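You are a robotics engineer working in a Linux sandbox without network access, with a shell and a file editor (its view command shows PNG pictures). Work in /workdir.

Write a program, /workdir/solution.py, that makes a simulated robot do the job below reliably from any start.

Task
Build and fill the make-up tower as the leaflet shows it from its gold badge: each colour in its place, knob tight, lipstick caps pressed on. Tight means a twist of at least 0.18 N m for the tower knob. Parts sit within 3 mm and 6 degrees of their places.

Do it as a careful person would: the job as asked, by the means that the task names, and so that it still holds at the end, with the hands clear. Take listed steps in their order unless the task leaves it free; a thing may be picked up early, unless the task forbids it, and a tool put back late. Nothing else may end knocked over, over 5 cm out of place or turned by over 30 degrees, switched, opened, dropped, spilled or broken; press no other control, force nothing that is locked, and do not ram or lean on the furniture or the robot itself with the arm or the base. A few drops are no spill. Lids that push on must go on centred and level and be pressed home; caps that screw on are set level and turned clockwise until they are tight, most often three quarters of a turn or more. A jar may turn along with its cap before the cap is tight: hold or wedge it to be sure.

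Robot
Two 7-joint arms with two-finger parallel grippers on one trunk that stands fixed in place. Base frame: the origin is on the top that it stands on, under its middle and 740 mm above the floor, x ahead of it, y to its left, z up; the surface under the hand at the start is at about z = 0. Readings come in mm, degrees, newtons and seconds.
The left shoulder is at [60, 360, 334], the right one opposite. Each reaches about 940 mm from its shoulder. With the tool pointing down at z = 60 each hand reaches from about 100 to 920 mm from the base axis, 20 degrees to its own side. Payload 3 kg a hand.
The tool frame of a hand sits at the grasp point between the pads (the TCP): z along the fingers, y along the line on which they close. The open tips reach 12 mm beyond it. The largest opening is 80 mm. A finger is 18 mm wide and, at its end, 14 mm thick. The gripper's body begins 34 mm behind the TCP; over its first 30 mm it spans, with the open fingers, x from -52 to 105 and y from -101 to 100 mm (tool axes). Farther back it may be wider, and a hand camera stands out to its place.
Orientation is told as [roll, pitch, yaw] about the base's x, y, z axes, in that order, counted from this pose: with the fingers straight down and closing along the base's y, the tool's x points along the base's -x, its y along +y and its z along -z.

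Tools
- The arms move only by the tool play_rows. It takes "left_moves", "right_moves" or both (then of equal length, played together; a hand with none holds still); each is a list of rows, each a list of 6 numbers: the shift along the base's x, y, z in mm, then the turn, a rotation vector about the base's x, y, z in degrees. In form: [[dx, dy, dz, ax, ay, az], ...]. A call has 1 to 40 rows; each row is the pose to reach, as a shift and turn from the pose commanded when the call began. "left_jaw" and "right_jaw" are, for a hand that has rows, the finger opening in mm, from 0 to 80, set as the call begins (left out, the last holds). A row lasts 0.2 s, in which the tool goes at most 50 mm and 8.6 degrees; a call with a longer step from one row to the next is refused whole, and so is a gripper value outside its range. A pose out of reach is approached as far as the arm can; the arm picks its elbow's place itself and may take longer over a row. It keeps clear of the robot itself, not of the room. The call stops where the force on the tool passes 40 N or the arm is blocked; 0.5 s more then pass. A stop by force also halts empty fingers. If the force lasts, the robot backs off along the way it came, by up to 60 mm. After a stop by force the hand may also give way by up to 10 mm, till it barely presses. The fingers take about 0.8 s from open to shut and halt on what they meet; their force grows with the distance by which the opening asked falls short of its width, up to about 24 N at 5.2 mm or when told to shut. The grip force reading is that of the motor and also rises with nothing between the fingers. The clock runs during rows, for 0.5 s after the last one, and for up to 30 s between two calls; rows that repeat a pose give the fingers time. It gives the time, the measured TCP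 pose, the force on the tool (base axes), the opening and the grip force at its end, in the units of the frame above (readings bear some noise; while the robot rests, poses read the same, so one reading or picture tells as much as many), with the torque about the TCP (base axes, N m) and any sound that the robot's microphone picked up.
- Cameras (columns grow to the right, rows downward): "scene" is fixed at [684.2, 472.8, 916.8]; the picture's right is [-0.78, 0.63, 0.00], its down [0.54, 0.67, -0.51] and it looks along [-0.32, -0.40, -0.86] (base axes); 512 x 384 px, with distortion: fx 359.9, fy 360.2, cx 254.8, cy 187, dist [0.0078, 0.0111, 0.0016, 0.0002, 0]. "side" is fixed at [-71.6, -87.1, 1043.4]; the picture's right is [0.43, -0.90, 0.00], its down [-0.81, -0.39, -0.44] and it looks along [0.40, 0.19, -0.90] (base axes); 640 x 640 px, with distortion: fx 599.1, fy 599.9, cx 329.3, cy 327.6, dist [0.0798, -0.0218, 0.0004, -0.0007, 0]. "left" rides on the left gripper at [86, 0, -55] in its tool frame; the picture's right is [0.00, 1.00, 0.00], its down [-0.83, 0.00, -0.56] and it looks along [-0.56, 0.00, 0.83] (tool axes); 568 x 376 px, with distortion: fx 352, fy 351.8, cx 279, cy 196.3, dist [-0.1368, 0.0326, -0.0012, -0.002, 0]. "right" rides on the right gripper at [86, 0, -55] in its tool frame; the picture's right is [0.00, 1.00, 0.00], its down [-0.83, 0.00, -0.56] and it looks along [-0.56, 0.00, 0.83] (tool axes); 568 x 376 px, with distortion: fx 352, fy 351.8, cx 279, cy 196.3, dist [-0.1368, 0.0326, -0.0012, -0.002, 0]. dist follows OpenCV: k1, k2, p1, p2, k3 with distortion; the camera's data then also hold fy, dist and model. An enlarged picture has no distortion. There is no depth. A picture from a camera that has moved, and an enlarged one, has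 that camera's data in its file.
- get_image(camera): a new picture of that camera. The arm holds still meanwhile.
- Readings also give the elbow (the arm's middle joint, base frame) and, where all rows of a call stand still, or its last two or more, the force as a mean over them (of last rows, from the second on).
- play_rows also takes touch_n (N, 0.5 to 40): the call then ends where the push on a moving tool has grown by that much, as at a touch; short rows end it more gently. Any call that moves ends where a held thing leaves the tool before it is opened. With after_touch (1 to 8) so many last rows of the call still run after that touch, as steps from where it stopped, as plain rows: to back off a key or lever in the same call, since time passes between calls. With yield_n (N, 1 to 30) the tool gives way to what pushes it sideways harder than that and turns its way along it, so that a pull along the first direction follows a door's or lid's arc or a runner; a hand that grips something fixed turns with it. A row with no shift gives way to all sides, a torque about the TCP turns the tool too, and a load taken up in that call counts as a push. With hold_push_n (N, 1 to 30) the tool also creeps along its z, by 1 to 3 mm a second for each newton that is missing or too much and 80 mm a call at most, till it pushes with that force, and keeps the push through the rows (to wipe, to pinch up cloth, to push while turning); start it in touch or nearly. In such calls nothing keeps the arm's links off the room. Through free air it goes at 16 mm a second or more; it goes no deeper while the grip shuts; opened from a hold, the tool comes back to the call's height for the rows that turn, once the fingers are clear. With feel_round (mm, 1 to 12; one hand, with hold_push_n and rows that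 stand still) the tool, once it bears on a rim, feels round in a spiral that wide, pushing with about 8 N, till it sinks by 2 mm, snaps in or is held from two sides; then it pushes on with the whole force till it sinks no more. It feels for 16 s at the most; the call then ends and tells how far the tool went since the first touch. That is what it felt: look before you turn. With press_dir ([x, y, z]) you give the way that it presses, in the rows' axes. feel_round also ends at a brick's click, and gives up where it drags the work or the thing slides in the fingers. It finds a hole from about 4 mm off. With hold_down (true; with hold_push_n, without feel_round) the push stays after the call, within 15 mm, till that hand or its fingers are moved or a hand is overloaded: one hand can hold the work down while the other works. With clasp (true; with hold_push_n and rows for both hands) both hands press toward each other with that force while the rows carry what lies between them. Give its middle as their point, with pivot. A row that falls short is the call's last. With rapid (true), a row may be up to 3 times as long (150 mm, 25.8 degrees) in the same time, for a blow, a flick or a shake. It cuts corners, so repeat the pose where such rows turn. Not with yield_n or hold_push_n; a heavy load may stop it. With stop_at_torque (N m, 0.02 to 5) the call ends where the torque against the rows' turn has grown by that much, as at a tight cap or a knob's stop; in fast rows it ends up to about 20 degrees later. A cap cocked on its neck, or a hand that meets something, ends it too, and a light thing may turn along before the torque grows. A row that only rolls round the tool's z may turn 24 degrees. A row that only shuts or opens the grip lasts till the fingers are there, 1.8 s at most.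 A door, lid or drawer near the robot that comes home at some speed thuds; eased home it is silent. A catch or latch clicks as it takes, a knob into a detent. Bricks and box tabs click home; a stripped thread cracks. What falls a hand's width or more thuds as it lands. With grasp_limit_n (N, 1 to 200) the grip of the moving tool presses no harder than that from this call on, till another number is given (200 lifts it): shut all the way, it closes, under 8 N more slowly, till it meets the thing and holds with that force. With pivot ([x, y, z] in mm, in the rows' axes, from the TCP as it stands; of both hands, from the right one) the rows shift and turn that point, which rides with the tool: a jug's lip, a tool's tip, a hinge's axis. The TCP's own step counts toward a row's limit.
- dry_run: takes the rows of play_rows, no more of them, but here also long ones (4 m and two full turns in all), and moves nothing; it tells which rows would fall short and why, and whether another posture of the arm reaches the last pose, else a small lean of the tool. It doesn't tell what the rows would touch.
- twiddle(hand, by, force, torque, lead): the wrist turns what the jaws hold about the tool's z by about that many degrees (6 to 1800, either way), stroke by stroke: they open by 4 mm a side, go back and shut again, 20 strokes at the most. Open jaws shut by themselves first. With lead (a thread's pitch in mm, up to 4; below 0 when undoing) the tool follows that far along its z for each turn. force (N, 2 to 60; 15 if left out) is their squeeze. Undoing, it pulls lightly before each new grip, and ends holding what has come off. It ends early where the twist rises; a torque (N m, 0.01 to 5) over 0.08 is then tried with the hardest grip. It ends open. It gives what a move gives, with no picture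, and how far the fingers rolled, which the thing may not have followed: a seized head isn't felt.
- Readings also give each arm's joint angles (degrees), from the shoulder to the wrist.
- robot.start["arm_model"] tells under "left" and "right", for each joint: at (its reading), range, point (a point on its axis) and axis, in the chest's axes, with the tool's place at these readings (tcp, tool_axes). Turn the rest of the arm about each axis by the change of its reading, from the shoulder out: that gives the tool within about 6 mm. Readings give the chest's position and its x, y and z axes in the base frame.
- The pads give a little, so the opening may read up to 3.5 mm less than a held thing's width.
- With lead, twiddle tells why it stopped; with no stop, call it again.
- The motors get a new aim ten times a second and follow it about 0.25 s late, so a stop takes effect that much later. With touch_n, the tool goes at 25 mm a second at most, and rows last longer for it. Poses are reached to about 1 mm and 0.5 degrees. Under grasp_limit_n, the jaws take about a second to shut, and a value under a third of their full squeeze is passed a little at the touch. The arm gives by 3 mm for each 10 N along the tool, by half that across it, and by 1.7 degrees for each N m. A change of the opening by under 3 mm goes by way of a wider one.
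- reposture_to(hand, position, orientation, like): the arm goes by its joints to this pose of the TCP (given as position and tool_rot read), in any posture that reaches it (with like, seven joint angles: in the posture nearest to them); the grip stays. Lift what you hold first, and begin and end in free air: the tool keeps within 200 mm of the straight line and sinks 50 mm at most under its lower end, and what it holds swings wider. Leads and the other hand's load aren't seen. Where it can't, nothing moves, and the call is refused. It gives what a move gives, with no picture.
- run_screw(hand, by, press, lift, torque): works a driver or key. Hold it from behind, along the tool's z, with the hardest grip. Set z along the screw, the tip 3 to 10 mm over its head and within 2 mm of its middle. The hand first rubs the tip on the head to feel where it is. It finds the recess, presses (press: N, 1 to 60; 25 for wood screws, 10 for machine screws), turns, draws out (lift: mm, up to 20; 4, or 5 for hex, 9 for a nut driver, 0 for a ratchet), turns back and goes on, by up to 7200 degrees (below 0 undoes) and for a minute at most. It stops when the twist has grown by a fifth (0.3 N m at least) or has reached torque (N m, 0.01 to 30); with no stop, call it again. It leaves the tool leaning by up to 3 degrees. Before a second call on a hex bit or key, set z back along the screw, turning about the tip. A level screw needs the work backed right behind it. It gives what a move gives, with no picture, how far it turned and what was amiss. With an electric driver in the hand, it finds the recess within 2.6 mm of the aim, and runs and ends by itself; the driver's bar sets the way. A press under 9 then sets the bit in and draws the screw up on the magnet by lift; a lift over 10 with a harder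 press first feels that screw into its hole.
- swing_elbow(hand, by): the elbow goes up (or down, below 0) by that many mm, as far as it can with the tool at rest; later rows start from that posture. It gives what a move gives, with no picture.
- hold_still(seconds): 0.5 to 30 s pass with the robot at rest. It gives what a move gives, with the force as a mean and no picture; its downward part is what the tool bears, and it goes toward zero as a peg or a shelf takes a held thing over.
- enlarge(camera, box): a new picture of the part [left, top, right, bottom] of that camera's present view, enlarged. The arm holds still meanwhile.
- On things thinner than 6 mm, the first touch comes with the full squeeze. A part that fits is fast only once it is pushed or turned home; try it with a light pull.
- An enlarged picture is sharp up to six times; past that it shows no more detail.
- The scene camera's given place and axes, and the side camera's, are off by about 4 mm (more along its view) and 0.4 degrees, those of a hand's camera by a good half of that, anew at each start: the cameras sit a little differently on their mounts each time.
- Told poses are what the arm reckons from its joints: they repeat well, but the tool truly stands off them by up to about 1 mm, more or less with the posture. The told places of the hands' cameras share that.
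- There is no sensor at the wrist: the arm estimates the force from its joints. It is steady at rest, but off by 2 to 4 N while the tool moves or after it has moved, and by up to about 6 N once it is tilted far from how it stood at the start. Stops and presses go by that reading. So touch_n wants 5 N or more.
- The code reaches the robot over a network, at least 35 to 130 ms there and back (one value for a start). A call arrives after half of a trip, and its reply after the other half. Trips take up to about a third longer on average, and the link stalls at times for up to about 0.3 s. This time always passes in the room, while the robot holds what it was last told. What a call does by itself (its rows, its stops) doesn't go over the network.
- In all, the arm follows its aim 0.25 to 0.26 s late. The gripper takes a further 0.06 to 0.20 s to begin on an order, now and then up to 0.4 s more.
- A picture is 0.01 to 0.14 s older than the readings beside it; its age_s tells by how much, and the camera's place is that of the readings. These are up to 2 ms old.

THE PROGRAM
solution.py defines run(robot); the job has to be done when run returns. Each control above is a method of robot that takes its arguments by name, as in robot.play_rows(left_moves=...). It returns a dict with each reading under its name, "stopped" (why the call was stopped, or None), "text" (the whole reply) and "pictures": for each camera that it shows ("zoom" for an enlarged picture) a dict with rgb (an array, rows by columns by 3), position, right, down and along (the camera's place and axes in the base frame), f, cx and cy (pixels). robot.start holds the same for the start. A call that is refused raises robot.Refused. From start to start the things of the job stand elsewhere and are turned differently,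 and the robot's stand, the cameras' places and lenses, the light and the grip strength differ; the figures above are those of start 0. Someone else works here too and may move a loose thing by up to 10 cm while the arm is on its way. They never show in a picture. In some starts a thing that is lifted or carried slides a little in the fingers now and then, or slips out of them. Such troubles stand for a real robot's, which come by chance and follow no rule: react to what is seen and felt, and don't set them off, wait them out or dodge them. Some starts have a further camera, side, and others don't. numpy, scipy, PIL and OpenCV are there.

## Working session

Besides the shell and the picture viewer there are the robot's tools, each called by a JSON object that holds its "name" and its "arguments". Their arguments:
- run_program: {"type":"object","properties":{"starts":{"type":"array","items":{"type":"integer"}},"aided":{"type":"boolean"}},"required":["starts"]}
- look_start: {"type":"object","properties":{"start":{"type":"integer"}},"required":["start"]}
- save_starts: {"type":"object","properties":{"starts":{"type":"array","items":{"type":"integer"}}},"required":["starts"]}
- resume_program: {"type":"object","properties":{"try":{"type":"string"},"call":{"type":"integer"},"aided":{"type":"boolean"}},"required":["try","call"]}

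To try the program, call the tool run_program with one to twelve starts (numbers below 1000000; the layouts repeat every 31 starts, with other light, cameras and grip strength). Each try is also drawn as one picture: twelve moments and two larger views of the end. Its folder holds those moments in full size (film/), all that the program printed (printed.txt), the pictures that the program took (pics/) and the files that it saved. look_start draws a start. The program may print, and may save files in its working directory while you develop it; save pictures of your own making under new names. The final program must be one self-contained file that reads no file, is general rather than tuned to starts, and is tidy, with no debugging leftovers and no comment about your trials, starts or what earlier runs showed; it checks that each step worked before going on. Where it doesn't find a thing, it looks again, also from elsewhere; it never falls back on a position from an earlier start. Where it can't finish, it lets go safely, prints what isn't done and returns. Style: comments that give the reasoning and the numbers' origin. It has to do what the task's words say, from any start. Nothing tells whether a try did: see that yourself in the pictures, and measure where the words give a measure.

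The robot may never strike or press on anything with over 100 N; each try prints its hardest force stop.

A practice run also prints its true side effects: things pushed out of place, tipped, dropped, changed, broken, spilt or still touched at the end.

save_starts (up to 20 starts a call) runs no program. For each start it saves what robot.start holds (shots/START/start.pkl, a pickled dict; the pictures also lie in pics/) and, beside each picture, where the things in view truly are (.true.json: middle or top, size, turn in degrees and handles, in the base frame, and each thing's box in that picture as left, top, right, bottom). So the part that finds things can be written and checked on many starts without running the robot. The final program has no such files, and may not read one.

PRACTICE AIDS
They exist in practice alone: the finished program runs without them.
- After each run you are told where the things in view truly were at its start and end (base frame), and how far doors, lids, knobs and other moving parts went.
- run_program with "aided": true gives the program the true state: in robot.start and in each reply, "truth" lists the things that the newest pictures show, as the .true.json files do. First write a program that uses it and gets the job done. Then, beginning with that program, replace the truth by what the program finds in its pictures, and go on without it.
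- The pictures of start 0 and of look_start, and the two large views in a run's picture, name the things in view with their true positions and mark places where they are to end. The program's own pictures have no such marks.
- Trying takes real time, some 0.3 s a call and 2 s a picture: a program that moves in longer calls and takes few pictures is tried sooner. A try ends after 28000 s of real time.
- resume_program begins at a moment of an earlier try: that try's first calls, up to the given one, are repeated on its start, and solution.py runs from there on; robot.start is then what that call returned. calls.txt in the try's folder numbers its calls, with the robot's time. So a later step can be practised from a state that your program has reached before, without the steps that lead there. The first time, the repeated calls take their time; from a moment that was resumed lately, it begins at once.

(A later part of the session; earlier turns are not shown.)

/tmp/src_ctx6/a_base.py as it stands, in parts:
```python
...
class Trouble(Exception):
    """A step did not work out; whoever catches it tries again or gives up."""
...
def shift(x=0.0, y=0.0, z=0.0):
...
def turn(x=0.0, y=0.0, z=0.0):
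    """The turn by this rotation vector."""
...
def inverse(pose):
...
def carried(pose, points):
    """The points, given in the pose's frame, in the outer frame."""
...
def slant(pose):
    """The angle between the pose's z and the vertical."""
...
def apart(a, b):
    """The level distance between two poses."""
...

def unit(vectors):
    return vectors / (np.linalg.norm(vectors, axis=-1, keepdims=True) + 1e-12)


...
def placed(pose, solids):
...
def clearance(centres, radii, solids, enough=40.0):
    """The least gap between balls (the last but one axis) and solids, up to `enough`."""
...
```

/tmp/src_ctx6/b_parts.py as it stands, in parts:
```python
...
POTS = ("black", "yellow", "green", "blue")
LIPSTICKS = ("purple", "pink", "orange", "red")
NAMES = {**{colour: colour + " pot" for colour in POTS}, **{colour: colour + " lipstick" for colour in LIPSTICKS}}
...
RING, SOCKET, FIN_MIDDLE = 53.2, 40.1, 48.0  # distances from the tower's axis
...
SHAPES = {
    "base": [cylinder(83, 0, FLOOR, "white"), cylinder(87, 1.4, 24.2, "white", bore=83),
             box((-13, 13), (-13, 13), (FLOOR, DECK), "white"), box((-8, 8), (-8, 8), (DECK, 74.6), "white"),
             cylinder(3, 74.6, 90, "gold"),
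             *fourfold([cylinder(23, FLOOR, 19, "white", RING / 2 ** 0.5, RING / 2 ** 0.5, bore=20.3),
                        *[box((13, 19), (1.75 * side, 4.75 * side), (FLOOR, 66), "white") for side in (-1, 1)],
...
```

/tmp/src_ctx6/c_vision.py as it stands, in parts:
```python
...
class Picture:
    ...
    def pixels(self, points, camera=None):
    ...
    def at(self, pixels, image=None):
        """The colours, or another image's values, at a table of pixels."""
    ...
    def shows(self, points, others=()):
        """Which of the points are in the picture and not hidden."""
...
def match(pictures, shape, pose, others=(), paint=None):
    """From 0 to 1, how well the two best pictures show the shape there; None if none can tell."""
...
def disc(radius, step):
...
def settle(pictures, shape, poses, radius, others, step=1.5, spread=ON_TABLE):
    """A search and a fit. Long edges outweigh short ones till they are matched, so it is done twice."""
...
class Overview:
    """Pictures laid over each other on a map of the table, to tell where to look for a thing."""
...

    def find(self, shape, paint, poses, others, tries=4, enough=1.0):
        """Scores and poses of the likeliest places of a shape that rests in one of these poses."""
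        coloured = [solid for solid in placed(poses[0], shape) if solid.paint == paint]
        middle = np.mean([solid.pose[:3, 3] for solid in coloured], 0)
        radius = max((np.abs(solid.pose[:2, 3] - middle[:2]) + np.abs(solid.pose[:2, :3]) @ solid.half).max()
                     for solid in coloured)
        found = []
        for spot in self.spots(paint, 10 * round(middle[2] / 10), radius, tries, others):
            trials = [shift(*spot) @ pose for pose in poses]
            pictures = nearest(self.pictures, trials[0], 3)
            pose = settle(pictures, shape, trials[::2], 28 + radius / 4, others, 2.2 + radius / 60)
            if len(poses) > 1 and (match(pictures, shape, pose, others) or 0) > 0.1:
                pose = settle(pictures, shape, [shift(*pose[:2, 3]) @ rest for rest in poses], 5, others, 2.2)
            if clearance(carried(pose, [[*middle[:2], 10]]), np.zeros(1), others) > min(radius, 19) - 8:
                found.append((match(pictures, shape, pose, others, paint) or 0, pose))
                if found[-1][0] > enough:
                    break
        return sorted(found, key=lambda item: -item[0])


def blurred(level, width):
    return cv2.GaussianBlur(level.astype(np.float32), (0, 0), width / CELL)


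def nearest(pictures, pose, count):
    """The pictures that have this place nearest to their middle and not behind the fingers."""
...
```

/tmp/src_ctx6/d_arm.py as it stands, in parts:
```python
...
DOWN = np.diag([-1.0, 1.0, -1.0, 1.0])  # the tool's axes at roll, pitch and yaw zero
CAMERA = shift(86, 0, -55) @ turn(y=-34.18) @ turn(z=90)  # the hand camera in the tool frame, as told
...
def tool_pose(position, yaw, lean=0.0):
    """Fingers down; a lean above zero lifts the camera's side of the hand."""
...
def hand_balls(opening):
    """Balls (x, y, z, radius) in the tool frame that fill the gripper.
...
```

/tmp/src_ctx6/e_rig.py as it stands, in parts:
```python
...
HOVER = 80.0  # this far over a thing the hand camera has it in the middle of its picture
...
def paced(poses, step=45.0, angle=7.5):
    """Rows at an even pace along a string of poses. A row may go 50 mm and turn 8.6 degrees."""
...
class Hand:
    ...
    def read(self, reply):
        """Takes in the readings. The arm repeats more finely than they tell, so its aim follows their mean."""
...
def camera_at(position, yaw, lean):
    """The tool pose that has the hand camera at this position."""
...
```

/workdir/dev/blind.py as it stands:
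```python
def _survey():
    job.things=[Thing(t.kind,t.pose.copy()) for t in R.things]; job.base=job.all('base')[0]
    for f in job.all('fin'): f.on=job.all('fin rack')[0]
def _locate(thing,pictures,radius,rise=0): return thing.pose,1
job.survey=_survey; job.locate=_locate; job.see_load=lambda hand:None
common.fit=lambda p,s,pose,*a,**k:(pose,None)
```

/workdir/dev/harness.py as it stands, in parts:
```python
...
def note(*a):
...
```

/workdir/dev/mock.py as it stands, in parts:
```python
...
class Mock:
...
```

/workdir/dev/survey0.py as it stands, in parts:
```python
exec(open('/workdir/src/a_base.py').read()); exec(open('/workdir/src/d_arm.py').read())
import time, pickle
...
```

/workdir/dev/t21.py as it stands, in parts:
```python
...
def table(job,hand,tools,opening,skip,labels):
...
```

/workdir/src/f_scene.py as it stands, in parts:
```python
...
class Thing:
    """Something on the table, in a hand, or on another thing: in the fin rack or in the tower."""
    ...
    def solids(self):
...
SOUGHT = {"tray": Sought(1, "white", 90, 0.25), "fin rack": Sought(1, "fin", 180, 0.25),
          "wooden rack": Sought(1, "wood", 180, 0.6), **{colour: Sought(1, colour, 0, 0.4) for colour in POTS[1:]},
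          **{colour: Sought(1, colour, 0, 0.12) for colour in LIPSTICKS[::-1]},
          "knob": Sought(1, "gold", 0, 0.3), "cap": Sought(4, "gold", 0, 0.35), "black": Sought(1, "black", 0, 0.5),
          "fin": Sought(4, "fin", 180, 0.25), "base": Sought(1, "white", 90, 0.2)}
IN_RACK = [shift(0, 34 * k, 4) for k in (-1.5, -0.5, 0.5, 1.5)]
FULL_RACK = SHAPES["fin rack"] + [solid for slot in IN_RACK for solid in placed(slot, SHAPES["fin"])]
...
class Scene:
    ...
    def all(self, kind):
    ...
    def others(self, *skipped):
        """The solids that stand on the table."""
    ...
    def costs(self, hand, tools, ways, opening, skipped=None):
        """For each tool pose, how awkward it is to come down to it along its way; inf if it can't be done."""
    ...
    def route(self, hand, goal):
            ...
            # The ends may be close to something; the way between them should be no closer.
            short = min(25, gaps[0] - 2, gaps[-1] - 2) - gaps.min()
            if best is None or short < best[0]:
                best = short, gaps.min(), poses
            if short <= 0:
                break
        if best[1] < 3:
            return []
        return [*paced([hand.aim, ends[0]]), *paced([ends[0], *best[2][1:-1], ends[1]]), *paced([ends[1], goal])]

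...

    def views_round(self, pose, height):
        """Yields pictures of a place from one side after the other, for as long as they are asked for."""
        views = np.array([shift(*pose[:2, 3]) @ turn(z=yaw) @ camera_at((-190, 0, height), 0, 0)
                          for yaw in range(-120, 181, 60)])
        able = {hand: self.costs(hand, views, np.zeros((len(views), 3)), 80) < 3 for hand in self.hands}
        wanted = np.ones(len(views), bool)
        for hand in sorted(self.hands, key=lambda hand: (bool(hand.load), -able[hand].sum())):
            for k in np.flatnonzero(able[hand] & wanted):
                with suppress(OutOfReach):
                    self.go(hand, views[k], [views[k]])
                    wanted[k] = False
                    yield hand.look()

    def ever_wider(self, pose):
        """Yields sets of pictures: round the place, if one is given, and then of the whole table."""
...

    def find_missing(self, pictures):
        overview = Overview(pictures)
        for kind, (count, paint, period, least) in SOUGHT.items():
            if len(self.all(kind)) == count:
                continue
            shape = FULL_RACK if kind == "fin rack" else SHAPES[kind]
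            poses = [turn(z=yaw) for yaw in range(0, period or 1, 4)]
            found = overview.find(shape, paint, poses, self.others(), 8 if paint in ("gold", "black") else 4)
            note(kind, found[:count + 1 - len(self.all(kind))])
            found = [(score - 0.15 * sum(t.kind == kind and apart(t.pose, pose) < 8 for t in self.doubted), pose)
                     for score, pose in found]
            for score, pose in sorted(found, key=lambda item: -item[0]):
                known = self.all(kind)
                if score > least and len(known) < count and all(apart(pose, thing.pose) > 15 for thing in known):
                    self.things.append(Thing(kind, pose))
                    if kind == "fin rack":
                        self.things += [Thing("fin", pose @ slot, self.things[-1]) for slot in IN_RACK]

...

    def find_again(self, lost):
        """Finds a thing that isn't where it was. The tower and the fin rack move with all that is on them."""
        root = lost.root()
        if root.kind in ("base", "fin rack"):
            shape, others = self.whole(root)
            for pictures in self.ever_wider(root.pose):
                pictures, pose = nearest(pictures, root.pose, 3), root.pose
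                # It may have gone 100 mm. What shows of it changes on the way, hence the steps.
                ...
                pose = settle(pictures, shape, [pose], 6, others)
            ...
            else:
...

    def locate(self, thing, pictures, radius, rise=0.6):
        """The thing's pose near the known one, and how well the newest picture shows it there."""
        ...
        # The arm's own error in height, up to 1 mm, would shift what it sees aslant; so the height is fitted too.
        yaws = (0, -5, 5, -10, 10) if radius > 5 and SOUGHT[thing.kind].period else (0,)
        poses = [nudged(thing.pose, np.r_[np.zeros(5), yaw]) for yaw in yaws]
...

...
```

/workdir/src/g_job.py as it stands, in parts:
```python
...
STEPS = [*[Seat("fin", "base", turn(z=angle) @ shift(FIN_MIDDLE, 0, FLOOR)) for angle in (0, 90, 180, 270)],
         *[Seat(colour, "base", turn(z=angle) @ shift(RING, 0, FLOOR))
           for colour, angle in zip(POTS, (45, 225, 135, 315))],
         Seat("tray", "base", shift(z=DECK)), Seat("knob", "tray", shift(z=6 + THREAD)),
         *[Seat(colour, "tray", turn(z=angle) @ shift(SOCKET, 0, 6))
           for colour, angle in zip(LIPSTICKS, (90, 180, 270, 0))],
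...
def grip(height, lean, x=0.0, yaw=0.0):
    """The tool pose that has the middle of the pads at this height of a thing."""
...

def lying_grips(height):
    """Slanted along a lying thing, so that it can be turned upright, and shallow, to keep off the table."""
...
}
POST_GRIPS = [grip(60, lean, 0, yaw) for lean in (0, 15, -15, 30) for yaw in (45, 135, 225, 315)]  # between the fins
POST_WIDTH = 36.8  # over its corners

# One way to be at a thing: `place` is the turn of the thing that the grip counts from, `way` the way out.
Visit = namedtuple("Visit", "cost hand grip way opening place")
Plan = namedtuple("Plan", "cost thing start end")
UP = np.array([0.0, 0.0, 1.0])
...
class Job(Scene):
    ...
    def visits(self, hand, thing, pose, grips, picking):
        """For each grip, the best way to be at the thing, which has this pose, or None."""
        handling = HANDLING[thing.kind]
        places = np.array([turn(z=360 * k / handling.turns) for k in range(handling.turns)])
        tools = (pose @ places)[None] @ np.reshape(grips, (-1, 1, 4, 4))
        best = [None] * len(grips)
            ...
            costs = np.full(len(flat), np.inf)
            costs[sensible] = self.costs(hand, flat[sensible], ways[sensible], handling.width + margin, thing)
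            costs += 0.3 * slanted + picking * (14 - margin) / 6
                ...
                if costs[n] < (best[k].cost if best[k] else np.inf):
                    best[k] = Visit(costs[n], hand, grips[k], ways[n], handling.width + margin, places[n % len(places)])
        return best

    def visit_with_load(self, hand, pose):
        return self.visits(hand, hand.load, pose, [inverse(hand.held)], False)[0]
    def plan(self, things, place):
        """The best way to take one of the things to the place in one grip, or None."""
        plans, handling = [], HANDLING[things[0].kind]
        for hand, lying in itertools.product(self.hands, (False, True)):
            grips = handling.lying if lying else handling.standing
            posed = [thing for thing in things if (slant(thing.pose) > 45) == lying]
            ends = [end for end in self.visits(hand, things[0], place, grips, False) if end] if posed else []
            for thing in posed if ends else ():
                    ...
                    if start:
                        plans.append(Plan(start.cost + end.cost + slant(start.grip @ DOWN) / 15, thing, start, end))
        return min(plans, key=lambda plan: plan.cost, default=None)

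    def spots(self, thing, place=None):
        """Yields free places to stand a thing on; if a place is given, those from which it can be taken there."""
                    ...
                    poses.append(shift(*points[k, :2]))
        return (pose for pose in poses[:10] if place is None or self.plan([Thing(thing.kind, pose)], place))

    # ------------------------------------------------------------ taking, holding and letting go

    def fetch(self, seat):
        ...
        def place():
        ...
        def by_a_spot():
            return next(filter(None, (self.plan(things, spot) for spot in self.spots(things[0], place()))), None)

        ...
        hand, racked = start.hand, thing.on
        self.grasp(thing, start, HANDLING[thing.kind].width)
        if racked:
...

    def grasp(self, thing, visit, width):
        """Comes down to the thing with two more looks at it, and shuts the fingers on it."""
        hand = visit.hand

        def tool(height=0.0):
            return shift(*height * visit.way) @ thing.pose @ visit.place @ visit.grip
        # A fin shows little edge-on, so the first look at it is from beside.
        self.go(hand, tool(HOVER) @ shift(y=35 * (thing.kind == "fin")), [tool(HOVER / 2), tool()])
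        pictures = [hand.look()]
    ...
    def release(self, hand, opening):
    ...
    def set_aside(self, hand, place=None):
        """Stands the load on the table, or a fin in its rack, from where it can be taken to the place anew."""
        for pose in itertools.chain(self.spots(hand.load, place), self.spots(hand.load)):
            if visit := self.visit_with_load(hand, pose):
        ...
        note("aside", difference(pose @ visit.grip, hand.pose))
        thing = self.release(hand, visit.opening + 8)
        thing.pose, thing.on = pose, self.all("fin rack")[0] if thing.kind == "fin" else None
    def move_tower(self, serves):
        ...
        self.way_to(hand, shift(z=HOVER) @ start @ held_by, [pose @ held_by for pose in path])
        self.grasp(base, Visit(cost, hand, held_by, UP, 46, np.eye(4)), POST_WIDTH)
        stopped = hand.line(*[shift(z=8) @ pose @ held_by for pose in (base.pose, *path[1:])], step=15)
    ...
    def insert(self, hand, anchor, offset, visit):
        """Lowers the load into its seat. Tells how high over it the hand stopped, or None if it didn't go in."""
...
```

View /workdir/dev/m.png

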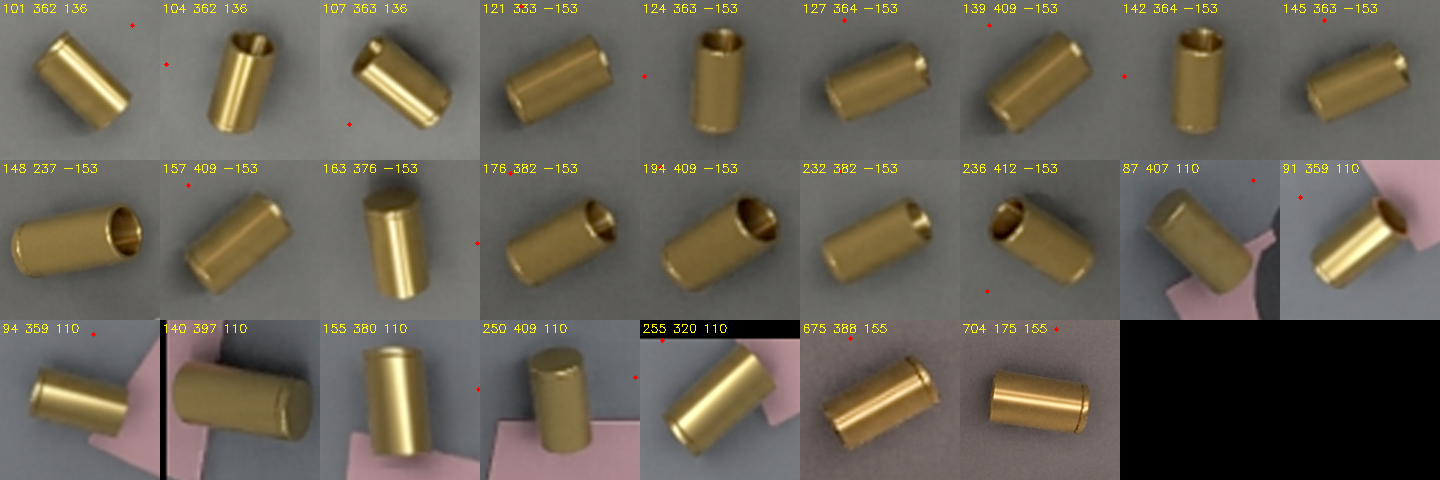

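```bash
cd /workdir; cat >> src/b_parts.py <<'EOF'


def on_its_side(radius, length):
    return [turn(z=yaw) @ shift(z=radius) @ turn(x=90) @ shift(z=-length / 2) for yaw in range(0, 360, 8)]


def on_its_head(length):
    return [shift(z=length) @ turn(x=180)]


# The further ways in which a thing may rest after a fall. A cap on its head has its upright outline.
FALLEN = {"fin": [on_its_side(1.5, 55)], "cap": [on_its_side(10.3, 37)],
          "knob": [on_its_side(12.8, 36), on_its_head(36)],
          **{colour: [on_its_side(19.2, 33), on_its_head(33)] for colour in POTS},
          **{colour: [on_its_side(10, 62)] for colour in LIPSTICKS}}
EOF
python3 - <<'EOF'
p='/workdir/src/c_vision.py'; s=open(p).read()
a=s.index("    def find(self, shape, paint, poses"); b=s.index("def blurred(")
s=s[:a]+'''    def find(self, shape, paint, poses, others, tries=4):
        """Scores and poses of the likeliest places of a shape that rests in one of these poses."""
        paints = {solid.paint for solid in shape}
        clue = "white" if "white" in paints and slant(poses[0]) > 45 else paint  # a fallen pot shows little lid
        coloured = [solid for solid in placed(poses[0], shape) if solid.paint == clue]
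        middle = np.mean([solid.pose[:3, 3] for solid in coloured], 0)
        radius = max((np.abs(solid.pose[:2, 3] - middle[:2]) + np.abs(solid.pose[:2, :3]) @ solid.half).max()
                     for solid in coloured)
        found = []
        for spot in self.spots(clue, 10 * round(middle[2] / 10), radius, tries, others):
            trials = [shift(*spot) @ pose for pose in poses]
            pictures = nearest(self.pictures, trials[0], 3)
            pose = settle(pictures, shape, trials[::2], 28 + radius / 4, others, 2.2 + radius / 60)
            if len(poses) > 1 and (match(pictures, shape, pose, others) or 0) > 0.1:
                spot = (pose @ inverse(poses[0]))[:2, 3]
                pose = settle(pictures, shape, [shift(*spot) @ rest for rest in poses], 5, others, 2.2)
            point = carried(pose @ inverse(poses[0]), [[*middle[:2], 10]])
            if clearance(point, np.zeros(1), others) > min(radius, 19) - 8 - 10 * (slant(pose) > 45):
                found.append((match(pictures, shape, pose, others, paint) or 0, pose))
        return sorted(found, key=lambda item: -item[0])


'''+s[b:]
open(p,'w').write(s)

p='/workdir/src/f_scene.py'; s=open(p).read()
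a=s.index("    def find_missing(self, pictures):"); b=s.index("    def find_again(self, lost):")
s=s[:a]+'''    def find_missing(self, pictures, fallen=None):
        """Adds the things that aren't known yet; those of one kind may also have fallen over."""
        overview = Overview(pictures)
        for kind, (count, paint, period, least) in SOUGHT.items():
            if len(self.all(kind)) == count:
                continue
            shape = FULL_RACK if kind == "fin rack" else SHAPES[kind]
            rests = [[turn(z=yaw) for yaw in range(0, period or 1, 4)], *FALLEN.get(kind, []) * (kind == fallen)]
            found = [item for poses in rests
                     for item in overview.find(shape, paint, poses, self.others(), 8 if paint in ("gold", "black") else 4)]
            found = [(score - 0.15 * sum(t.kind == kind and alike(t.pose, pose) for t in self.doubted), pose)
                     for score, pose in found]
            note(kind, sorted(found, key=lambda item: -item[0])[:count + 2 - len(self.all(kind))])
            for score, pose in sorted(found, key=lambda item: -item[0]):
                known, middle = self.all(kind), carried(pose, [[0, 0, 18]])
                free = clearance(middle, np.zeros(1), [solid for thing in known for solid in thing.solids()]) > 5
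                if score > least and len(known) < count and free:
                    self.things.append(Thing(kind, pose))
                    if kind == "fin rack":
                        self.things += [Thing("fin", pose @ slot, self.things[-1]) for slot in IN_RACK]

    def look_for(self, kind, near=None):
        """Looks till one more thing of this kind is known."""
        known = len(self.all(kind))
        for pictures in self.ever_wider(near):
            self.find_missing(pictures, kind)
            for cap in self.all(kind)[known:] if kind == "cap" else ():
                self.find_mouth(cap)
            if len(self.all(kind)) > known:
                return
        raise Trouble(f"the {NAMES.get(kind, kind)} wasn't found")

    def find_mouth(self, cap):
        """Turns a cap's pose end for end, if need be. Its closed end is an even disc, its mouth is streaked."""
        def facing(eye):
            return unit(eye - carried(cap.pose, [0, 0, 18.5])) @ cap.pose[:3, 2]

        for picture in self.views_round(cap.pose, 225, lambda eye: abs(facing(eye)) > 0.5):
            cap.pose, score = self.locate(cap, [picture], 6)
            top = facing(picture.camera[:3, 3]) > 0
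            points = carried(cap.pose, disc(6.5, 1) + [0, 0, 37 * top])
            if score > SOUGHT["cap"].least and picture.shows(points, self.others(cap)).all():
                shades = picture.at(picture.pixels(points)[None]).mean(-1)
                note("mouth", cap.pose, top, shades.std() / shades.mean())
                if top == (shades.std() > 0.13 * shades.mean()):
                    cap.pose = cap.pose @ on_its_head(37)[0]
                return

'''+s[b:]
s=s.replace('''    def views_round(self, pose, height):
        """Yields pictures of a place from one side after the other, for as long as they are asked for."""
        views = np.array([shift(*pose[:2, 3]) @ turn(z=yaw) @ camera_at((-190, 0, height), 0, 0)
                          for yaw in range(-120, 181, 60)])
        able = {hand: self.costs(hand, views, np.zeros((len(views), 3)), 80) < 3 for hand in self.hands}
        wanted = np.ones(len(views), bool)
''','''    def views_round(self, pose, height, suits=lambda eye: True):
        """Yields pictures of a place from one side after the other, for as long as they are asked for."""
        views = np.array([shift(*pose[:2, 3]) @ turn(z=yaw) @ camera_at((-190, 0, height), 0, 0)
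                          for yaw in range(-120, 181, 60)])
        able = {hand: self.costs(hand, views, np.zeros((len(views), 3)), 80) < 3 for hand in self.hands}
        wanted = np.array([suits((view @ CAMERA)[:3, 3]) for view in views])
''')
s=s.replace("if radius > 5 and SOUGHT[thing.kind].period else (0,)","if radius > 5 and (SOUGHT[thing.kind].period or lies(thing.pose)) else (0,)")
s=s.replace("        return [*paced([hand.aim, ends[0]]), *paced([ends[0], *best[2][1:-1], ends[1]]), *paced([ends[1], goal])]",
'''        step = 28 if hand.load else 45  # what slips out at speed flies far
        legs = [hand.aim, ends[0]], [ends[0], *best[2][1:-1], ends[1]], [ends[1], goal]
        return [pose for leg in legs for pose in paced(leg, step)]''')
open(p,'w').write(s)

p='/workdir/src/a_base.py'; s=open(p).read()
s=s.replace('''def unit(vectors):''','''def lies(pose):
    return 45 < slant(pose) < 135


def alike(a, b):
    return apart(a, b) < 8 and abs(slant(a) - slant(b)) < 45


def unit(vectors):''')
open(p,'w').write(s)

p='/workdir/src/g_job.py'; s=open(p).read()
a=s.index("def lying_grips(height):"); b=s.index("POST_GRIPS =")
s=s[:a]+'''def round_grips(standing, lying, overturned=None, leans=()):
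    """The grips on a round thing, at these heights, for its three ways to rest.

    On a fallen thing they are slanted, so that it can be turned up, and shallow, to keep off the table.
    """
    def shallow(height, leans):
        return [grip(height, lean, 3.5 * np.sign(lean)) for lean in leans]

    return ([grip(standing, lean) for lean in (*LEANS, *leans)], shallow(lying, (60, 66, 90, -35, -45, -55)),
            shallow(overturned, (125, 135, -150)) if overturned else [])


def turns(count):
    return np.array([turn(z=360 * k / count) for k in range(count)])


SLIDE = 18.0  # a thing that slides further than this is out of the pads
LEANS = (0, 15, -15, 30, -30, 45, -45, 60)
# A fin that lies flat is taken by its ends, with the edges of the fingertips just off the table.
BY_ITS_ENDS = [tool_pose((0, -0.9 * np.sign(lean), 46), 90, lean) @ shift(-9 * np.sign(lean), 0, -12)
               for lean in (60, 66, 72, -45, -55)]
# The grips on a thing when it stands, lies or is on its head, the turns that leave it the same, how far
# over its seat it first meets the tower, and below which height it is past every rim. A part that has
# slid down in the fingers stops that much higher.
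Handling = namedtuple("Handling", "grips places entry inside")
HANDLING = {
    "fin": Handling(([grip(40, lean) for lean in LEANS], BY_ITS_ENDS, []),
                    np.r_[turns(2), turns(2) @ on_its_head(55)[0]], 54, SLIDE),
    # Held by a socket and sticking out sideways, the tray leaves half of the camera's view free.
    "tray": Handling(([grip(16 + 0.1 * abs(lean), lean, SOCKET, yaw) for lean in LEANS for yaw in (90, 270)], [], []),
                     turns(4), 20, 16),
    "knob": Handling(round_grips(27, 27, 27), turns(24), 10, 3),
    "cap": Handling(round_grips(23, 25, 12), turns(24), 30, 14),
    **{colour: Handling(round_grips(29, 27, 12, (22, -22)), turns(24), 5, SLIDE) for colour in POTS},
    **{colour: Handling(round_grips(27, 29), turns(24), 16, 12) for colour in LIPSTICKS},
}
WIDTHS = {"base": 36.8, "fin": 3, "tray": 27.8, "knob": 26, "cap": 20.6,
          **dict.fromkeys(POTS, 39.2), **dict.fromkeys(LIPSTICKS, 20)}


def width_in(kind, held_by):
    """The width of a thing between the pads."""
    return 68 if kind == "fin" and abs(held_by[0, 1]) > 0.7 else WIDTHS[kind]


'''+s[b:]
s=s.replace("POST_WIDTH = 36.8  # over its corners\n","")
a=s.index("        handling = HANDLING[thing.kind]\n        places ="); b=s.index("        tools = (pose @ places)")
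s=s[:a]+"        places, width = HANDLING[thing.kind].places, grips and width_in(thing.kind, grips[0])\n"+s[b:]
s=s.replace("            costs[sensible] = self.costs(hand, flat[sensible], ways[sensible], handling.width + margin, thing)",
"            opening = min(width + margin, 80)\n            costs[sensible] = self.costs(hand, flat[sensible], ways[sensible], opening, thing)")
s=s.replace("ways[n], handling.width + margin, places","ways[n], opening, places")
s=s.replace('''        plans, handling = [], HANDLING[things[0].kind]
        for hand, lying in itertools.product(self.hands, (False, True)):
            grips = handling.lying if lying else handling.standing
            posed = [thing for thing in things if (slant(thing.pose) > 45) == lying]
''','''        plans = []
        for hand, (rest, grips) in itertools.product(self.hands, enumerate(HANDLING[things[0].kind].grips)):
            posed = [thing for thing in things if round(slant(thing.pose) / 90) == rest]
''')
s=s.replace("plans.append(Plan(start.cost + end.cost + slant(start.grip @ DOWN) / 15, thing, start, end))","plans.append(Plan(start.cost + end.cost + slant(start.grip @ DOWN) / 15, thing, start, end))")
s=s.replace('''        return (pose for pose in poses[:10] if place''','''            # A thing on its head is laid down first, and one that lies may have to be turned round.
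            sides = FALLEN.get(thing.kind, [[]])[0][::11][:4]
            poses = poses[:10] + [pose @ side for pose in poses[:3] for side in sides]
        return (pose for pose in poses if place''')
s=s.replace("self.grasp(thing, start, HANDLING[thing.kind].width)","self.grasp(thing, start)").replace("def grasp(self, thing, visit, width):","def grasp(self, thing, visit):")
s=s.replace("46, np.eye(4)), POST_WIDTH)","46, np.eye(4)))")
s=s.replace('''        hand = visit.hand

        def tool(height=0.0):''','''        hand, width = visit.hand, width_in(thing.kind, visit.grip)

        def tool(height=0.0):''')
s=s.replace('tool(HOVER) @ shift(y=35 * (thing.kind == "fin"))','tool(HOVER) @ shift(y=35 * (width < 5))')
s=s.replace("thing = self.release(hand, visit.opening + 8)","thing = self.release(hand, min(visit.opening + 8, 80))")
open(p,'w').write(s)
EOF
cat > dev/t29.py <<'EOF'
# can fallen things be planned for?  kind rest layout
import sys; sys.path.insert(0,'/workdir/dev')
from mock import *
rng=np.random.default_rng(1)
for kind,rest in eval(sys.argv[1]):
    out=[]; t0=time.time()
    for n in (1,4,5,8,12,14,15,17,19,22):
        R=Mock(n); job=Job(R); job.things=[Thing(t.kind,t.pose.copy()) for t in R.things]; job.base=job.all('base')[0]
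        k=max(i for i,s in enumerate(STEPS) if s.kind==kind)
        for s in STEPS[:k]:
            t=next(t for t in job.all(s.kind) if t.on is None); 
            if s.kind=='fin': job.slots.append(t.pose)
            t.on=job.all(s.anchor)[0]; t.pose=t.on.pose@s.offset
        t=next(t for t in job.all(kind) if t.on is None); seat=STEPS[k]; place=job.all(seat.anchor)[0].pose@seat.offset
        if kind=='fin': job.slots.append(t.pose)
        p0=t.pose
        for _ in range(2):
            while True:
                u=rng.uniform(); p=shift(*(u*p0[:2,3]+(1-u)*place[:2,3]+rng.normal(0,60,2)))
                if clearance(carried(p,[[0,0,10]]),np.zeros(1),job.others(t),90)>(45 if kind=='fin' else 32): break
            P=FALLEN[kind][rest] if rest<len(FALLEN[kind]) else on_its_head(37); t.pose=p@P[rng.integers(len(P))]
            pl=job.plan([t],place); tag='D'
            if not pl:
                for sp in job.spots(t,place):
                    if pl:=job.plan([t],sp): tag='L' if lies(sp) else 'S'; break
            out.append(f"{tag}{np.sign((pl.start.grip@DOWN)[2,0]+(pl.start.grip@DOWN)[2,1])*-slant(pl.start.grip@DOWN):.0f}" if pl else 'X(%d %.0f %.0f c%.0f)'%(n,*p[:2,3],clearance(carried(p,[[0,0,10]]),np.zeros(1),job.others(t),90)))
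    print(kind,rest,*out,round(time.time()-t0),flush=True)
EOF
export OMP_NUM_THREADS=1; (timeout 550 python3 dev/t29.py "[('cap',0),('fin',0),('blue',1),('cap',1)]" > /tmp/a.txt 2>&1 &) ; timeout 550 python3 dev/t29.py "[('red',0),('blue',0),('knob',0),('knob',1)]"; sleep 20; cat /tmp/a.txt
```

```text
red 0 L90 D66 D66 D66 D66 L90 L90 X(8 514 -38 c62) D66 X(12 217 -287 c35) X(14 259 99 c73) D66 D66 D66 D66 X(17 387 -228 c33) L90 L90 X(22 559 -14 c42) D66 82
blue 0 D66 X(1 272 -104 c42) L90 X(4 337 4 c51) L-55 L-55 D60 D-35 X(12 139 -83 c90) L90 D-45 D-45 X(15 347 325 c43) X(15 275 300 c59) D60 X(17 134 13 c37) X(19 267 210 c41) X(19 241 408 c90) D-35 X(22 560 104 c43) 185
knob 0 X(1 526 -161 c70) D66 X(4 402 150 c48) X(4 329 98 c66) X(5 200 -162 c37) X(5 80 -100 c62) X(8 183 -51 c41) L90 D-55 X(12 205 -196 c32) X(14 240 -396 c61) D-45 X(15 -1 159 c90) X(15 155 280 c49) D-55 D-45 X(19 252 191 c47) X(19 231 205 c56) X(22 350 -129 c39) L90 134
cap 0 D60 L90 D-45 D-55 D66 X(5 235 -86 c37) X(8 256 -7 c34) X(8 231 -28 c63) X(12 443 -238 c36) X(12 426 -159 c36) D66 X(14 337 -101 c45) D66 X(15 147 94 c76) D-45 D-45 X(19 259 192 c42) D-55 D-55 L90 115
fin 0 X(1 202 95 c46) S-45 X(4 371 121 c46) X(4 244 293 c54) X(5 263 86 c45) S60 S72 X(8 244 66 c54) X(12 124 -163 c64) S66 X(14 383 158 c55) X(14 384 168 c46) S-45 X(15 156 455 c61) S66 S60 S72 X(19 231 215 c46) X(22 505 80 c61) S60 11
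blue 1 X(1 303 118 c39) X(1 161 -100 c48) X(4 317 -5 c68) X(4 323 42 c33) X(5 191 22 c49) X(5 186 33 c61) X(8 388 151 c38) X(8 403 134 c35) X(12 173 -151 c40) X(12 195 -51 c59) X(14 200 71 c89) X(14 229 141 c64) X(15 446 372 c56) X(15 366 382 c44) X(17 251 36 c37) X(17 336 -32 c60) X(19 233 407 c90) X(19 333 256 c33) X(22 299 89 c44) X(22 423 432 c88) 300
```

```bash
cd /workdir; cat > dev/t30.py <<'EOF'
import sys; sys.path.insert(0,'/workdir/dev')
from mock import *
def gap(tool,op):
    b=hand_balls(op); z=carried(tool,b[:,:3])[:,2]-b[:,3]; k=z.argmin(); return '%.1f@%s'%(z[k],np.round(b[k,[0,2]]).astype(int).tolist())
for kind in ('cap','red','blue','knob','fin'):
    H=HANDLING[kind]
    for rest in (1,2):
        for g in H.grips[rest]:
            P=FALLEN[kind][rest-1][0] if rest<=len(FALLEN[kind]) else on_its_head(37)[0]
            def best(P):
                T=P@H.places@g; k=(T[:,2,2]+10*np.abs(T[:,2,1])).argmin(); return gap(T[k],width_in(kind,g)+8)
            print(kind,rest,'%.0f'%(np.sign((g@DOWN)[2,0]+(g@DOWN)[2,1])*-slant(g@DOWN)),'pick',best(P),'put',best(np.eye(4) if rest==1 else FALLEN[kind][0][0]))
EOF
OMP_NUM_THREADS=1 python3 dev/t30.py; python3 dev/see.py 026_start8 '[36,38,75,77]' 2 1.3; python3 dev/calls.py runs/026_start8 33 41 | cut -c1-80
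```

```text
cap 1 60 pick 2.7@[7, 10] put 5.5@[-39, -57]
cap 1 66 pick 3.0@[7, 10] put -2.0@[-39, -57]
cap 1 90 pick 5.3@[-7, 10] put -30.0@[-39, -57]
cap 1 -35 pick 0.6@[-39, -57] put 7.8@[88, -64]
cap 1 -45 pick 2.3@[-7, 10] put -11.5@[88, -64]
cap 1 -55 pick 2.5@[-7, 10] put -30.4@[88, -64]
cap 2 125 pick -30.4@[88, -64] put 2.5@[-7, 10]
cap 2 135 pick -11.5@[88, -64] put 2.3@[-7, 10]
cap 2 -150 pick 13.9@[-7, 10] put -50.7@[88, -64]
red 1 60 pick 2.4@[7, 10] put 9.5@[-39, -57]
red 1 66 pick 2.7@[7, 10] put 2.0@[-39, -57]
red 1 90 pick 5.0@[-7, 10] put -26.0@[-39, -57]
red 1 -35 pick 0.3@[-39, -57] put 11.8@[88, -64]
red 1 -45 pick 2.0@[-7, 10] put -7.5@[88, -64]
red 1 -55 pick 2.2@[-7, 10] put -26.4@[88, -64]
blue 1 60 pick 11.6@[7, 10] put 7.5@[-39, -57]
blue 1 66 pick 11.9@[7, 10] put -0.0@[-39, -57]
blue 1 90 pick 14.2@[-7, 10] put -28.0@[-39, -57]
blue 1 -35 pick 9.5@[-39, -57] put 9.8@[88, -64]
blue 1 -45 pick 11.2@[-7, 10] put -9.5@[88, -64]
blue 1 -55 pick 11.4@[-7, 10] put -28.4@[88, -64]
blue 2 125 pick -34.4@[88, -64] put 11.4@[-7, 10]
blue 2 135 pick -15.5@[88, -64] put 11.2@[-7, 10]
blue 2 -150 pick 9.9@[-7, 10] put -41.8@[88, -64]
knob 1 60 pick 5.2@[7, 10] put 7.5@[-39, -57]
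knob 1 66 pick 5.5@[7, 10] put -0.0@[-39, -57]
knob 1 90 pick 7.8@[-7, 10] put -28.0@[-39, -57]
knob 1 -35 pick 3.1@[-39, -57] put 9.8@[88, -64]
knob 1 -45 pick 4.8@[-7, 10] put -9.5@[88, -64]
knob 1 -55 pick 5.0@[-7, 10] put -28.4@[88, -64]
knob 2 125 pick -46.4@[88, -64] put 5.0@[-7, 10]
knob 2 135 pick -27.5@[88, -64] put 4.8@[-7, 10]
knob 2 -150 pick -2.1@[-7, 10] put -48.2@[88, -64]
fin 1 60 pick 1.3@[7, 10] put 22.9@[-39, -57]
fin 1 66 pick 1.2@[7, 10] put 14.2@[-39, -57]
fin 1 72 pick 1.1@[7, 10] put 5.7@[-39, -57]
fin 1 -45 pick 1.4@[-7, 10] put 9.2@[88, -64]
fin 1 -55 pick 1.4@[-7, 10] put -11.9@[88, -64]
33 play_rows {'left_moves': (2, [-33.6, -12.0, -28.0, 0.0, 0.0, -0.2]), 'left_ja
34 get_image {'camera': 'left'} -> None  
35 play_rows {'left_moves': (11, [-0.1, -0.4, -52.0, -0.0, 0.0, 0.0]), 'touch_n'
36 play_rows {'left_moves': (1, [0.0, 0.0, 0.0, 0.0, 0.0, 0.0]), 'grasp_limit_n'
37 play_rows {'left_moves': (5, [0.0, 0.0, 80.0, 0.0, 0.0, 0.0])} -> None [353.2
38 play_rows {'left_moves': (23, [78.5, 267.2, 82.7, -0.1, 0.0, 155.3])} -> None
39 play_rows {'left_moves': (2, [-1.8, 14.5, -0.2, 0.0, 0.0, 7.5])} -> None [429
40 play_rows {'left_moves': (3, [110.1, 0.0, 0.0, 0.0, -0.0, 0.0]), 'left_jaw': 
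41 play_rows {'left_moves': (3, [-60.1, 0.1, 70.1, 0.0, -0.1, 0.0])} -> None [47Traceback (most recent call last):
  File "/workdir/dev/see.py", line 13, in <module>
    mont(ims,int(sys.argv[3]) if len(sys.argv)>3 else 3)
    ~~~~^^^^^^^^^^^^^^^^^^^^^^^^^^^^^^^^^^^^^^^^^^^^^^^^
  File "/workdir/dev/mk.py", line 3, in mont
    h=max(i.shape[0] for i in ims); w=max(i.shape[1] for i in ims)
ValueError: max() iterable argument is empty
```

```bash
cd /workdir; python3 - <<'EOF'
p='/workdir/src/g_job.py'; s=open(p).read()
a=s.index("def round_grips("); b=s.index("POST_GRIPS =")
s=s[:a]+'''def round_grips(standing, lying, length=None, leans=()):
    """The grips on a round thing, at these heights, when it stands, lies or is on its head.

    A slanted grip turns a fallen thing up. Near the table the hand may lean by 35 degrees toward its camera
    and by 60 away from it. An upright grip, also one from end to end, gets a thing out of a tight spot.
    """
    def shallow(height, leans):
        return [grip(height, lean, 3.5 * np.sign(lean)) for lean in leans]

    by_ends = [shift(z=length / 2) @ turn(x=side) @ grip(3.5, 0) for side in (90, -90)] if length else []
    return ([grip(standing, lean) for lean in (*LEANS, *leans)],
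            shallow(lying, (56, 62, 70, -35, -45, -55)) + shallow(lying - 8, (90, -90)) + by_ends,
            shallow(7, (146, -122)) if length else [])


def by_edges(height, yaw, lean):
    """A grip on a fin that lies flat, with the lower edges of the fingertips just off the table."""
    return (shift(z=height) @ turn(x=-90) @ tool_pose((0, 0, -0.9), yaw, lean) @ shift(9 * np.sign(lean), 0, -12))


def turns(count):
    return np.array([turn(z=360 * k / count) for k in range(count)])


SLIDE = 18.0  # a thing that slides further than this is out of the pads
LEANS = (0, 15, -15, 30, -30, 45, -45, 60)
FLAT_GRIPS = [*[by_edges(46, 90 * np.sign(lean), lean) for lean in (45, -18, -24, -30)],
              by_edges(27.5, 90, 0), by_edges(27.5, 0, 0)]
# The grips on a thing for each way to rest, its widths between the pads along its axes, the turns that leave
# it the same, how far over its seat it first meets the tower, and below which height it is past every rim.
# A part that has slid down in the fingers stops that much higher.
Handling = namedtuple("Handling", "grips widths places entry inside")
HANDLING = {
    "fin": Handling(([grip(40, lean) for lean in LEANS], FLAT_GRIPS, []), (68, 3, 55),
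                    np.r_[turns(2), turns(2) @ on_its_head(55)[0]], 54, SLIDE),
    # Held by a socket and sticking out sideways, the tray leaves half of the camera's view free.
    "tray": Handling(([grip(16 + 0.1 * abs(lean), lean, SOCKET, yaw) for lean in LEANS for yaw in (90, 270)], [], []),
                     (27.8, 27.8), turns(4), 20, 16),
    "knob": Handling(round_grips(27, 27, 36), (26, 26, 36), turns(24), 10, 3),
    "cap": Handling(round_grips(23, 25, 37), (20.6, 20.6, 37), turns(24), 30, 14),
    **{colour: Handling(round_grips(29, 27, 33, (22, -22)), (39.2, 39.2, 33), turns(24), 5, SLIDE) for colour in POTS},
    **{colour: Handling(round_grips(27, 29), (20, 20), turns(24), 16, 12) for colour in LIPSTICKS},
}


def width_in(kind, held_by):
    """The width of a thing between the pads. The tower's post is held over its corners."""
    return 36.8 if kind == "base" else HANDLING[kind].widths[np.abs(held_by[:3, 1]).argmax()]


'''+s[b:]
s=s.replace("        places, width = HANDLING[thing.kind].places, grips and width_in(thing.kind, grips[0])\n","        places = HANDLING[thing.kind].places\n")
a=s.index("        tools = (pose @ places)[None]"); b=s.index("    def visit_with_load")
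s=s[:a]+'''        best = []
        for held_by in grips:
            tools, found = pose @ places @ held_by, None
            for margin, slanted in ((14, False), (14, True), (8, False), (8, True)) if picking else ((4, False),):
                ways = -tools[:, :3, 2] if slanted else np.tile(UP, (len(tools), 1))
                # From straight above, a steeply leaning hand would have the thing behind its own fingers.
                sensible = ways[:, 2] < 0.99 if slanted else tools[:, 2, 0] < 0.6 + (not picking)
                sensible &= (ways[:, 2] > 0.45) & (tools[:, 2, 2] < -0.2) & (np.abs(tools[:, 2, 1]) < 0.1)
                if not sensible.any() or found and found.cost < 3:
                    continue
                opening, costs = min(width_in(thing.kind, held_by) + margin, 80), np.full(len(tools), np.inf)
                costs[sensible] = self.costs(hand, tools[sensible], ways[sensible], opening, thing)
                costs += 0.3 * slanted + picking * (14 - margin) / 6
                costs += Rotation.from_matrix(tools[:, :3, :3] @ DOWN[:3, :3]).magnitude() / 9
                if (cost := costs.min()) < (found.cost if found else np.inf):
                    found = Visit(cost, hand, held_by, ways[costs.argmin()], opening, places[costs.argmin()])
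            best.append(found)
        return best

'''+s[b:]
a=s.index("    def spots(self, thing, place=None):"); b=s.index("    # ------------------------------------------------------------ taking, holding")
s=s[:a]+'''    def spots(self, thing):
        """Free places to put a thing: standing, and lying in four directions. Both hands reach the middle."""
        points = np.array([(x, y, 10) for x in range(200, 560, 20) for y in range(-440, 441, 20)], float)
        room, poses = clearance(points[:, None], np.zeros(1), self.others(thing), 150), []
        for k in np.argsort(np.hypot(points[:, 0] - 400, points[:, 1]) / 8 - room):
            if room[k] > 70 and len(poses) < 8 and all(apart(pose, shift(*points[k])) > 110 for pose in poses):
                poses.append(shift(*points[k, :2]))
        sides = FALLEN.get(thing.kind, [[]])[0][::11][:4] if self.has_fallen(thing) else []
        lying = [pose @ side for pose in poses[:4] for side in sides]
        if thing.kind == "fin":
            poses = [slot for slot in self.slots if all(apart(slot, fin.pose) > 9 for fin in self.all("fin") if fin.on)
                     ] + [pose @ turn(z=90 * k) for pose in poses[:4] for k in (0, 1)]
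        return poses + lying

    def has_fallen(self, thing):
        """Whether a thing lies or is on its head, or was so when the hand took it."""
        held = [hand.held for hand in self.hands if hand.load is thing]
        return slant(held[0] @ DOWN) > 33 if held else slant(thing.pose) > 45

    def stops(self, thing, place):
        """Yields spots from which a thing can be taken to the place, and then those that lead to such a spot."""
        spots, near, far = self.spots(thing), [], []
        for spot in spots:
            if self.plan([Thing(thing.kind, spot)], place):
                near.append(spot)
                yield spot
            else:
                far.append(spot)
        yield from (spot for spot in far if lies(spot) and any(self.plan([Thing(thing.kind, spot)], goal) for goal in near[:4]))

'''+s[b:]
s=s.replace("for spot in self.spots(things[0], place()))), None)","for spot in self.stops(things[0], place()))), None)")
s=s.replace("itertools.chain(self.spots(hand.load, place), self.spots(hand.load))","itertools.chain(() if place is None else self.stops(hand.load, place), self.spots(hand.load))")
open(p,'w').write(s)
p='/workdir/dev/t29.py'; s=open(p).read()
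s=s.replace("job.spots(t,place)","job.stops(t,place)")
open(p,'w').write(s)
EOF
export OMP_NUM_THREADS=1; python3 dev/t30.py | grep -v -E "^(red|knob 1)"; (timeout 560 python3 dev/t29.py "[('cap',0),('fin',0),('blue',1)]" > /tmp/a.txt 2>&1 &) ; timeout 560 python3 dev/t29.py "[('red',0),('blue',0),('knob',0)]"; sleep 5; cat /tmp/a.txt
```

```text
cap 1 56 pick -1.4@[88, -64] put 10.5@[-39, -57]
cap 1 62 pick 2.8@[7, 10] put 3.0@[-39, -57]
cap 1 70 pick 3.3@[7, 10] put -7.0@[-39, -57]
cap 1 -35 pick 0.6@[-39, -57] put 7.8@[88, -64]
cap 1 -45 pick 2.3@[-7, 10] put -11.5@[88, -64]
cap 1 -55 pick 2.5@[-7, 10] put -30.4@[88, -64]
cap 1 90 pick 5.3@[-7, 10] put -38.0@[-39, -57]
cap 1 -90 pick 5.3@[-7, 10] put -93.0@[88, -64]
cap 1 -90 pick 5.3@[-7, 10] put -83.5@[0, -72]
cap 1 90 pick 5.3@[-7, 10] put -83.5@[0, -72]
cap 2 146 pick 14.8@[88, -64] put -0.7@[-39, -57]
cap 2 -122 pick 13.0@[-39, -57] put 2.4@[88, -64]
blue 1 56 pick 7.5@[88, -64] put 12.5@[-39, -57]
blue 1 62 pick 11.7@[7, 10] put 5.0@[-39, -57]
blue 1 70 pick 12.2@[7, 10] put -5.0@[-39, -57]
blue 1 -35 pick 9.5@[-39, -57] put 9.8@[88, -64]
blue 1 -45 pick 11.2@[-7, 10] put -9.5@[88, -64]
blue 1 -55 pick 11.4@[-7, 10] put -28.4@[88, -64]
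blue 1 90 pick 14.2@[-7, 10] put -36.0@[-39, -57]
blue 1 -90 pick 14.2@[-7, 10] put -91.0@[88, -64]
blue 1 -90 pick 14.2@[-7, 10] put -85.5@[0, -72]
blue 1 90 pick 14.2@[-7, 10] put -85.5@[0, -72]
blue 2 146 pick 10.8@[88, -64] put 8.2@[-39, -57]
blue 2 -122 pick 9.0@[-39, -57] put 11.3@[88, -64]
knob 2 146 pick 13.8@[88, -64] put 1.8@[-39, -57]
knob 2 -122 pick 12.0@[-39, -57] put 4.9@[88, -64]
fin 1 135 pick 1.4@[-7, 10] put -27.8@[88, -64]
fin 1 -108 pick 1.1@[7, 10] put -31.3@[-39, -57]
fin 1 -114 pick 1.2@[7, 10] put -22.8@[-39, -57]
fin 1 -120 pick 1.3@[7, 10] put -14.1@[-39, -57]
fin 1 90 pick 0.6@[-7, 10] put -27.5@[-39, -57]
fin 1 90 pick 0.6@[-7, 10] put -74.5@[0, -72]
red 0 L-90 D70 D62 D70 D70 D70 L90 L90 D70 X(12 217 -287 c35) L90 D70 D70 D70 D70 L-90 L-90 L90 X(22 559 -14 c42) D70 60
blue 0 D62 L-90 L-90 L-90 D70 L90 D56 D-35 L90 L90 D-45 D-45 L90 L90 D62 X(17 134 13 c37) L-90 L-90 D-35 L-90 117
knob 0 L90 D62 L90 L-90 L90 X(5 80 -100 c62) L90 L90 D-55 X(12 205 -196 c32) L90 D-45 L90 X(15 155 280 c49) D-55 D-45 L90 L-90 L-90 L90 132
cap 0 D62 L90 D-45 D-55 D70 L-90 L90 L-90 X(12 443 -238 c36) L90 D70 L-90 D70 L-90 D-45 D-45 L90 D-55 D-55 L90 78
fin 0 X(1 202 95 c46) X(1 208 281 c85) X(4 371 121 c46) X(4 244 293 c54) X(5 263 86 c45) X(5 103 168 c85) X(8 251 99 c49) X(8 244 66 c54) X(12 124 -163 c64) X(12 477 -106 c90) X(14 383 158 c55) X(14 384 168 c46) X(15 165 426 c46) X(15 156 455 c61) X(17 147 55 c63) X(17 119 214 c70) X(19 149 83 c83) X(19 231 215 c46) X(22 505 80 c61) X(22 439 142 c52) 107
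blue 1 L146 L146 L146 L-122 L-122 L-122 L146 L146 L-122 L-122 L-122 L-122 L-122 L-122 L-122 L-122 L-122 L146 L-122 L-122 125
```

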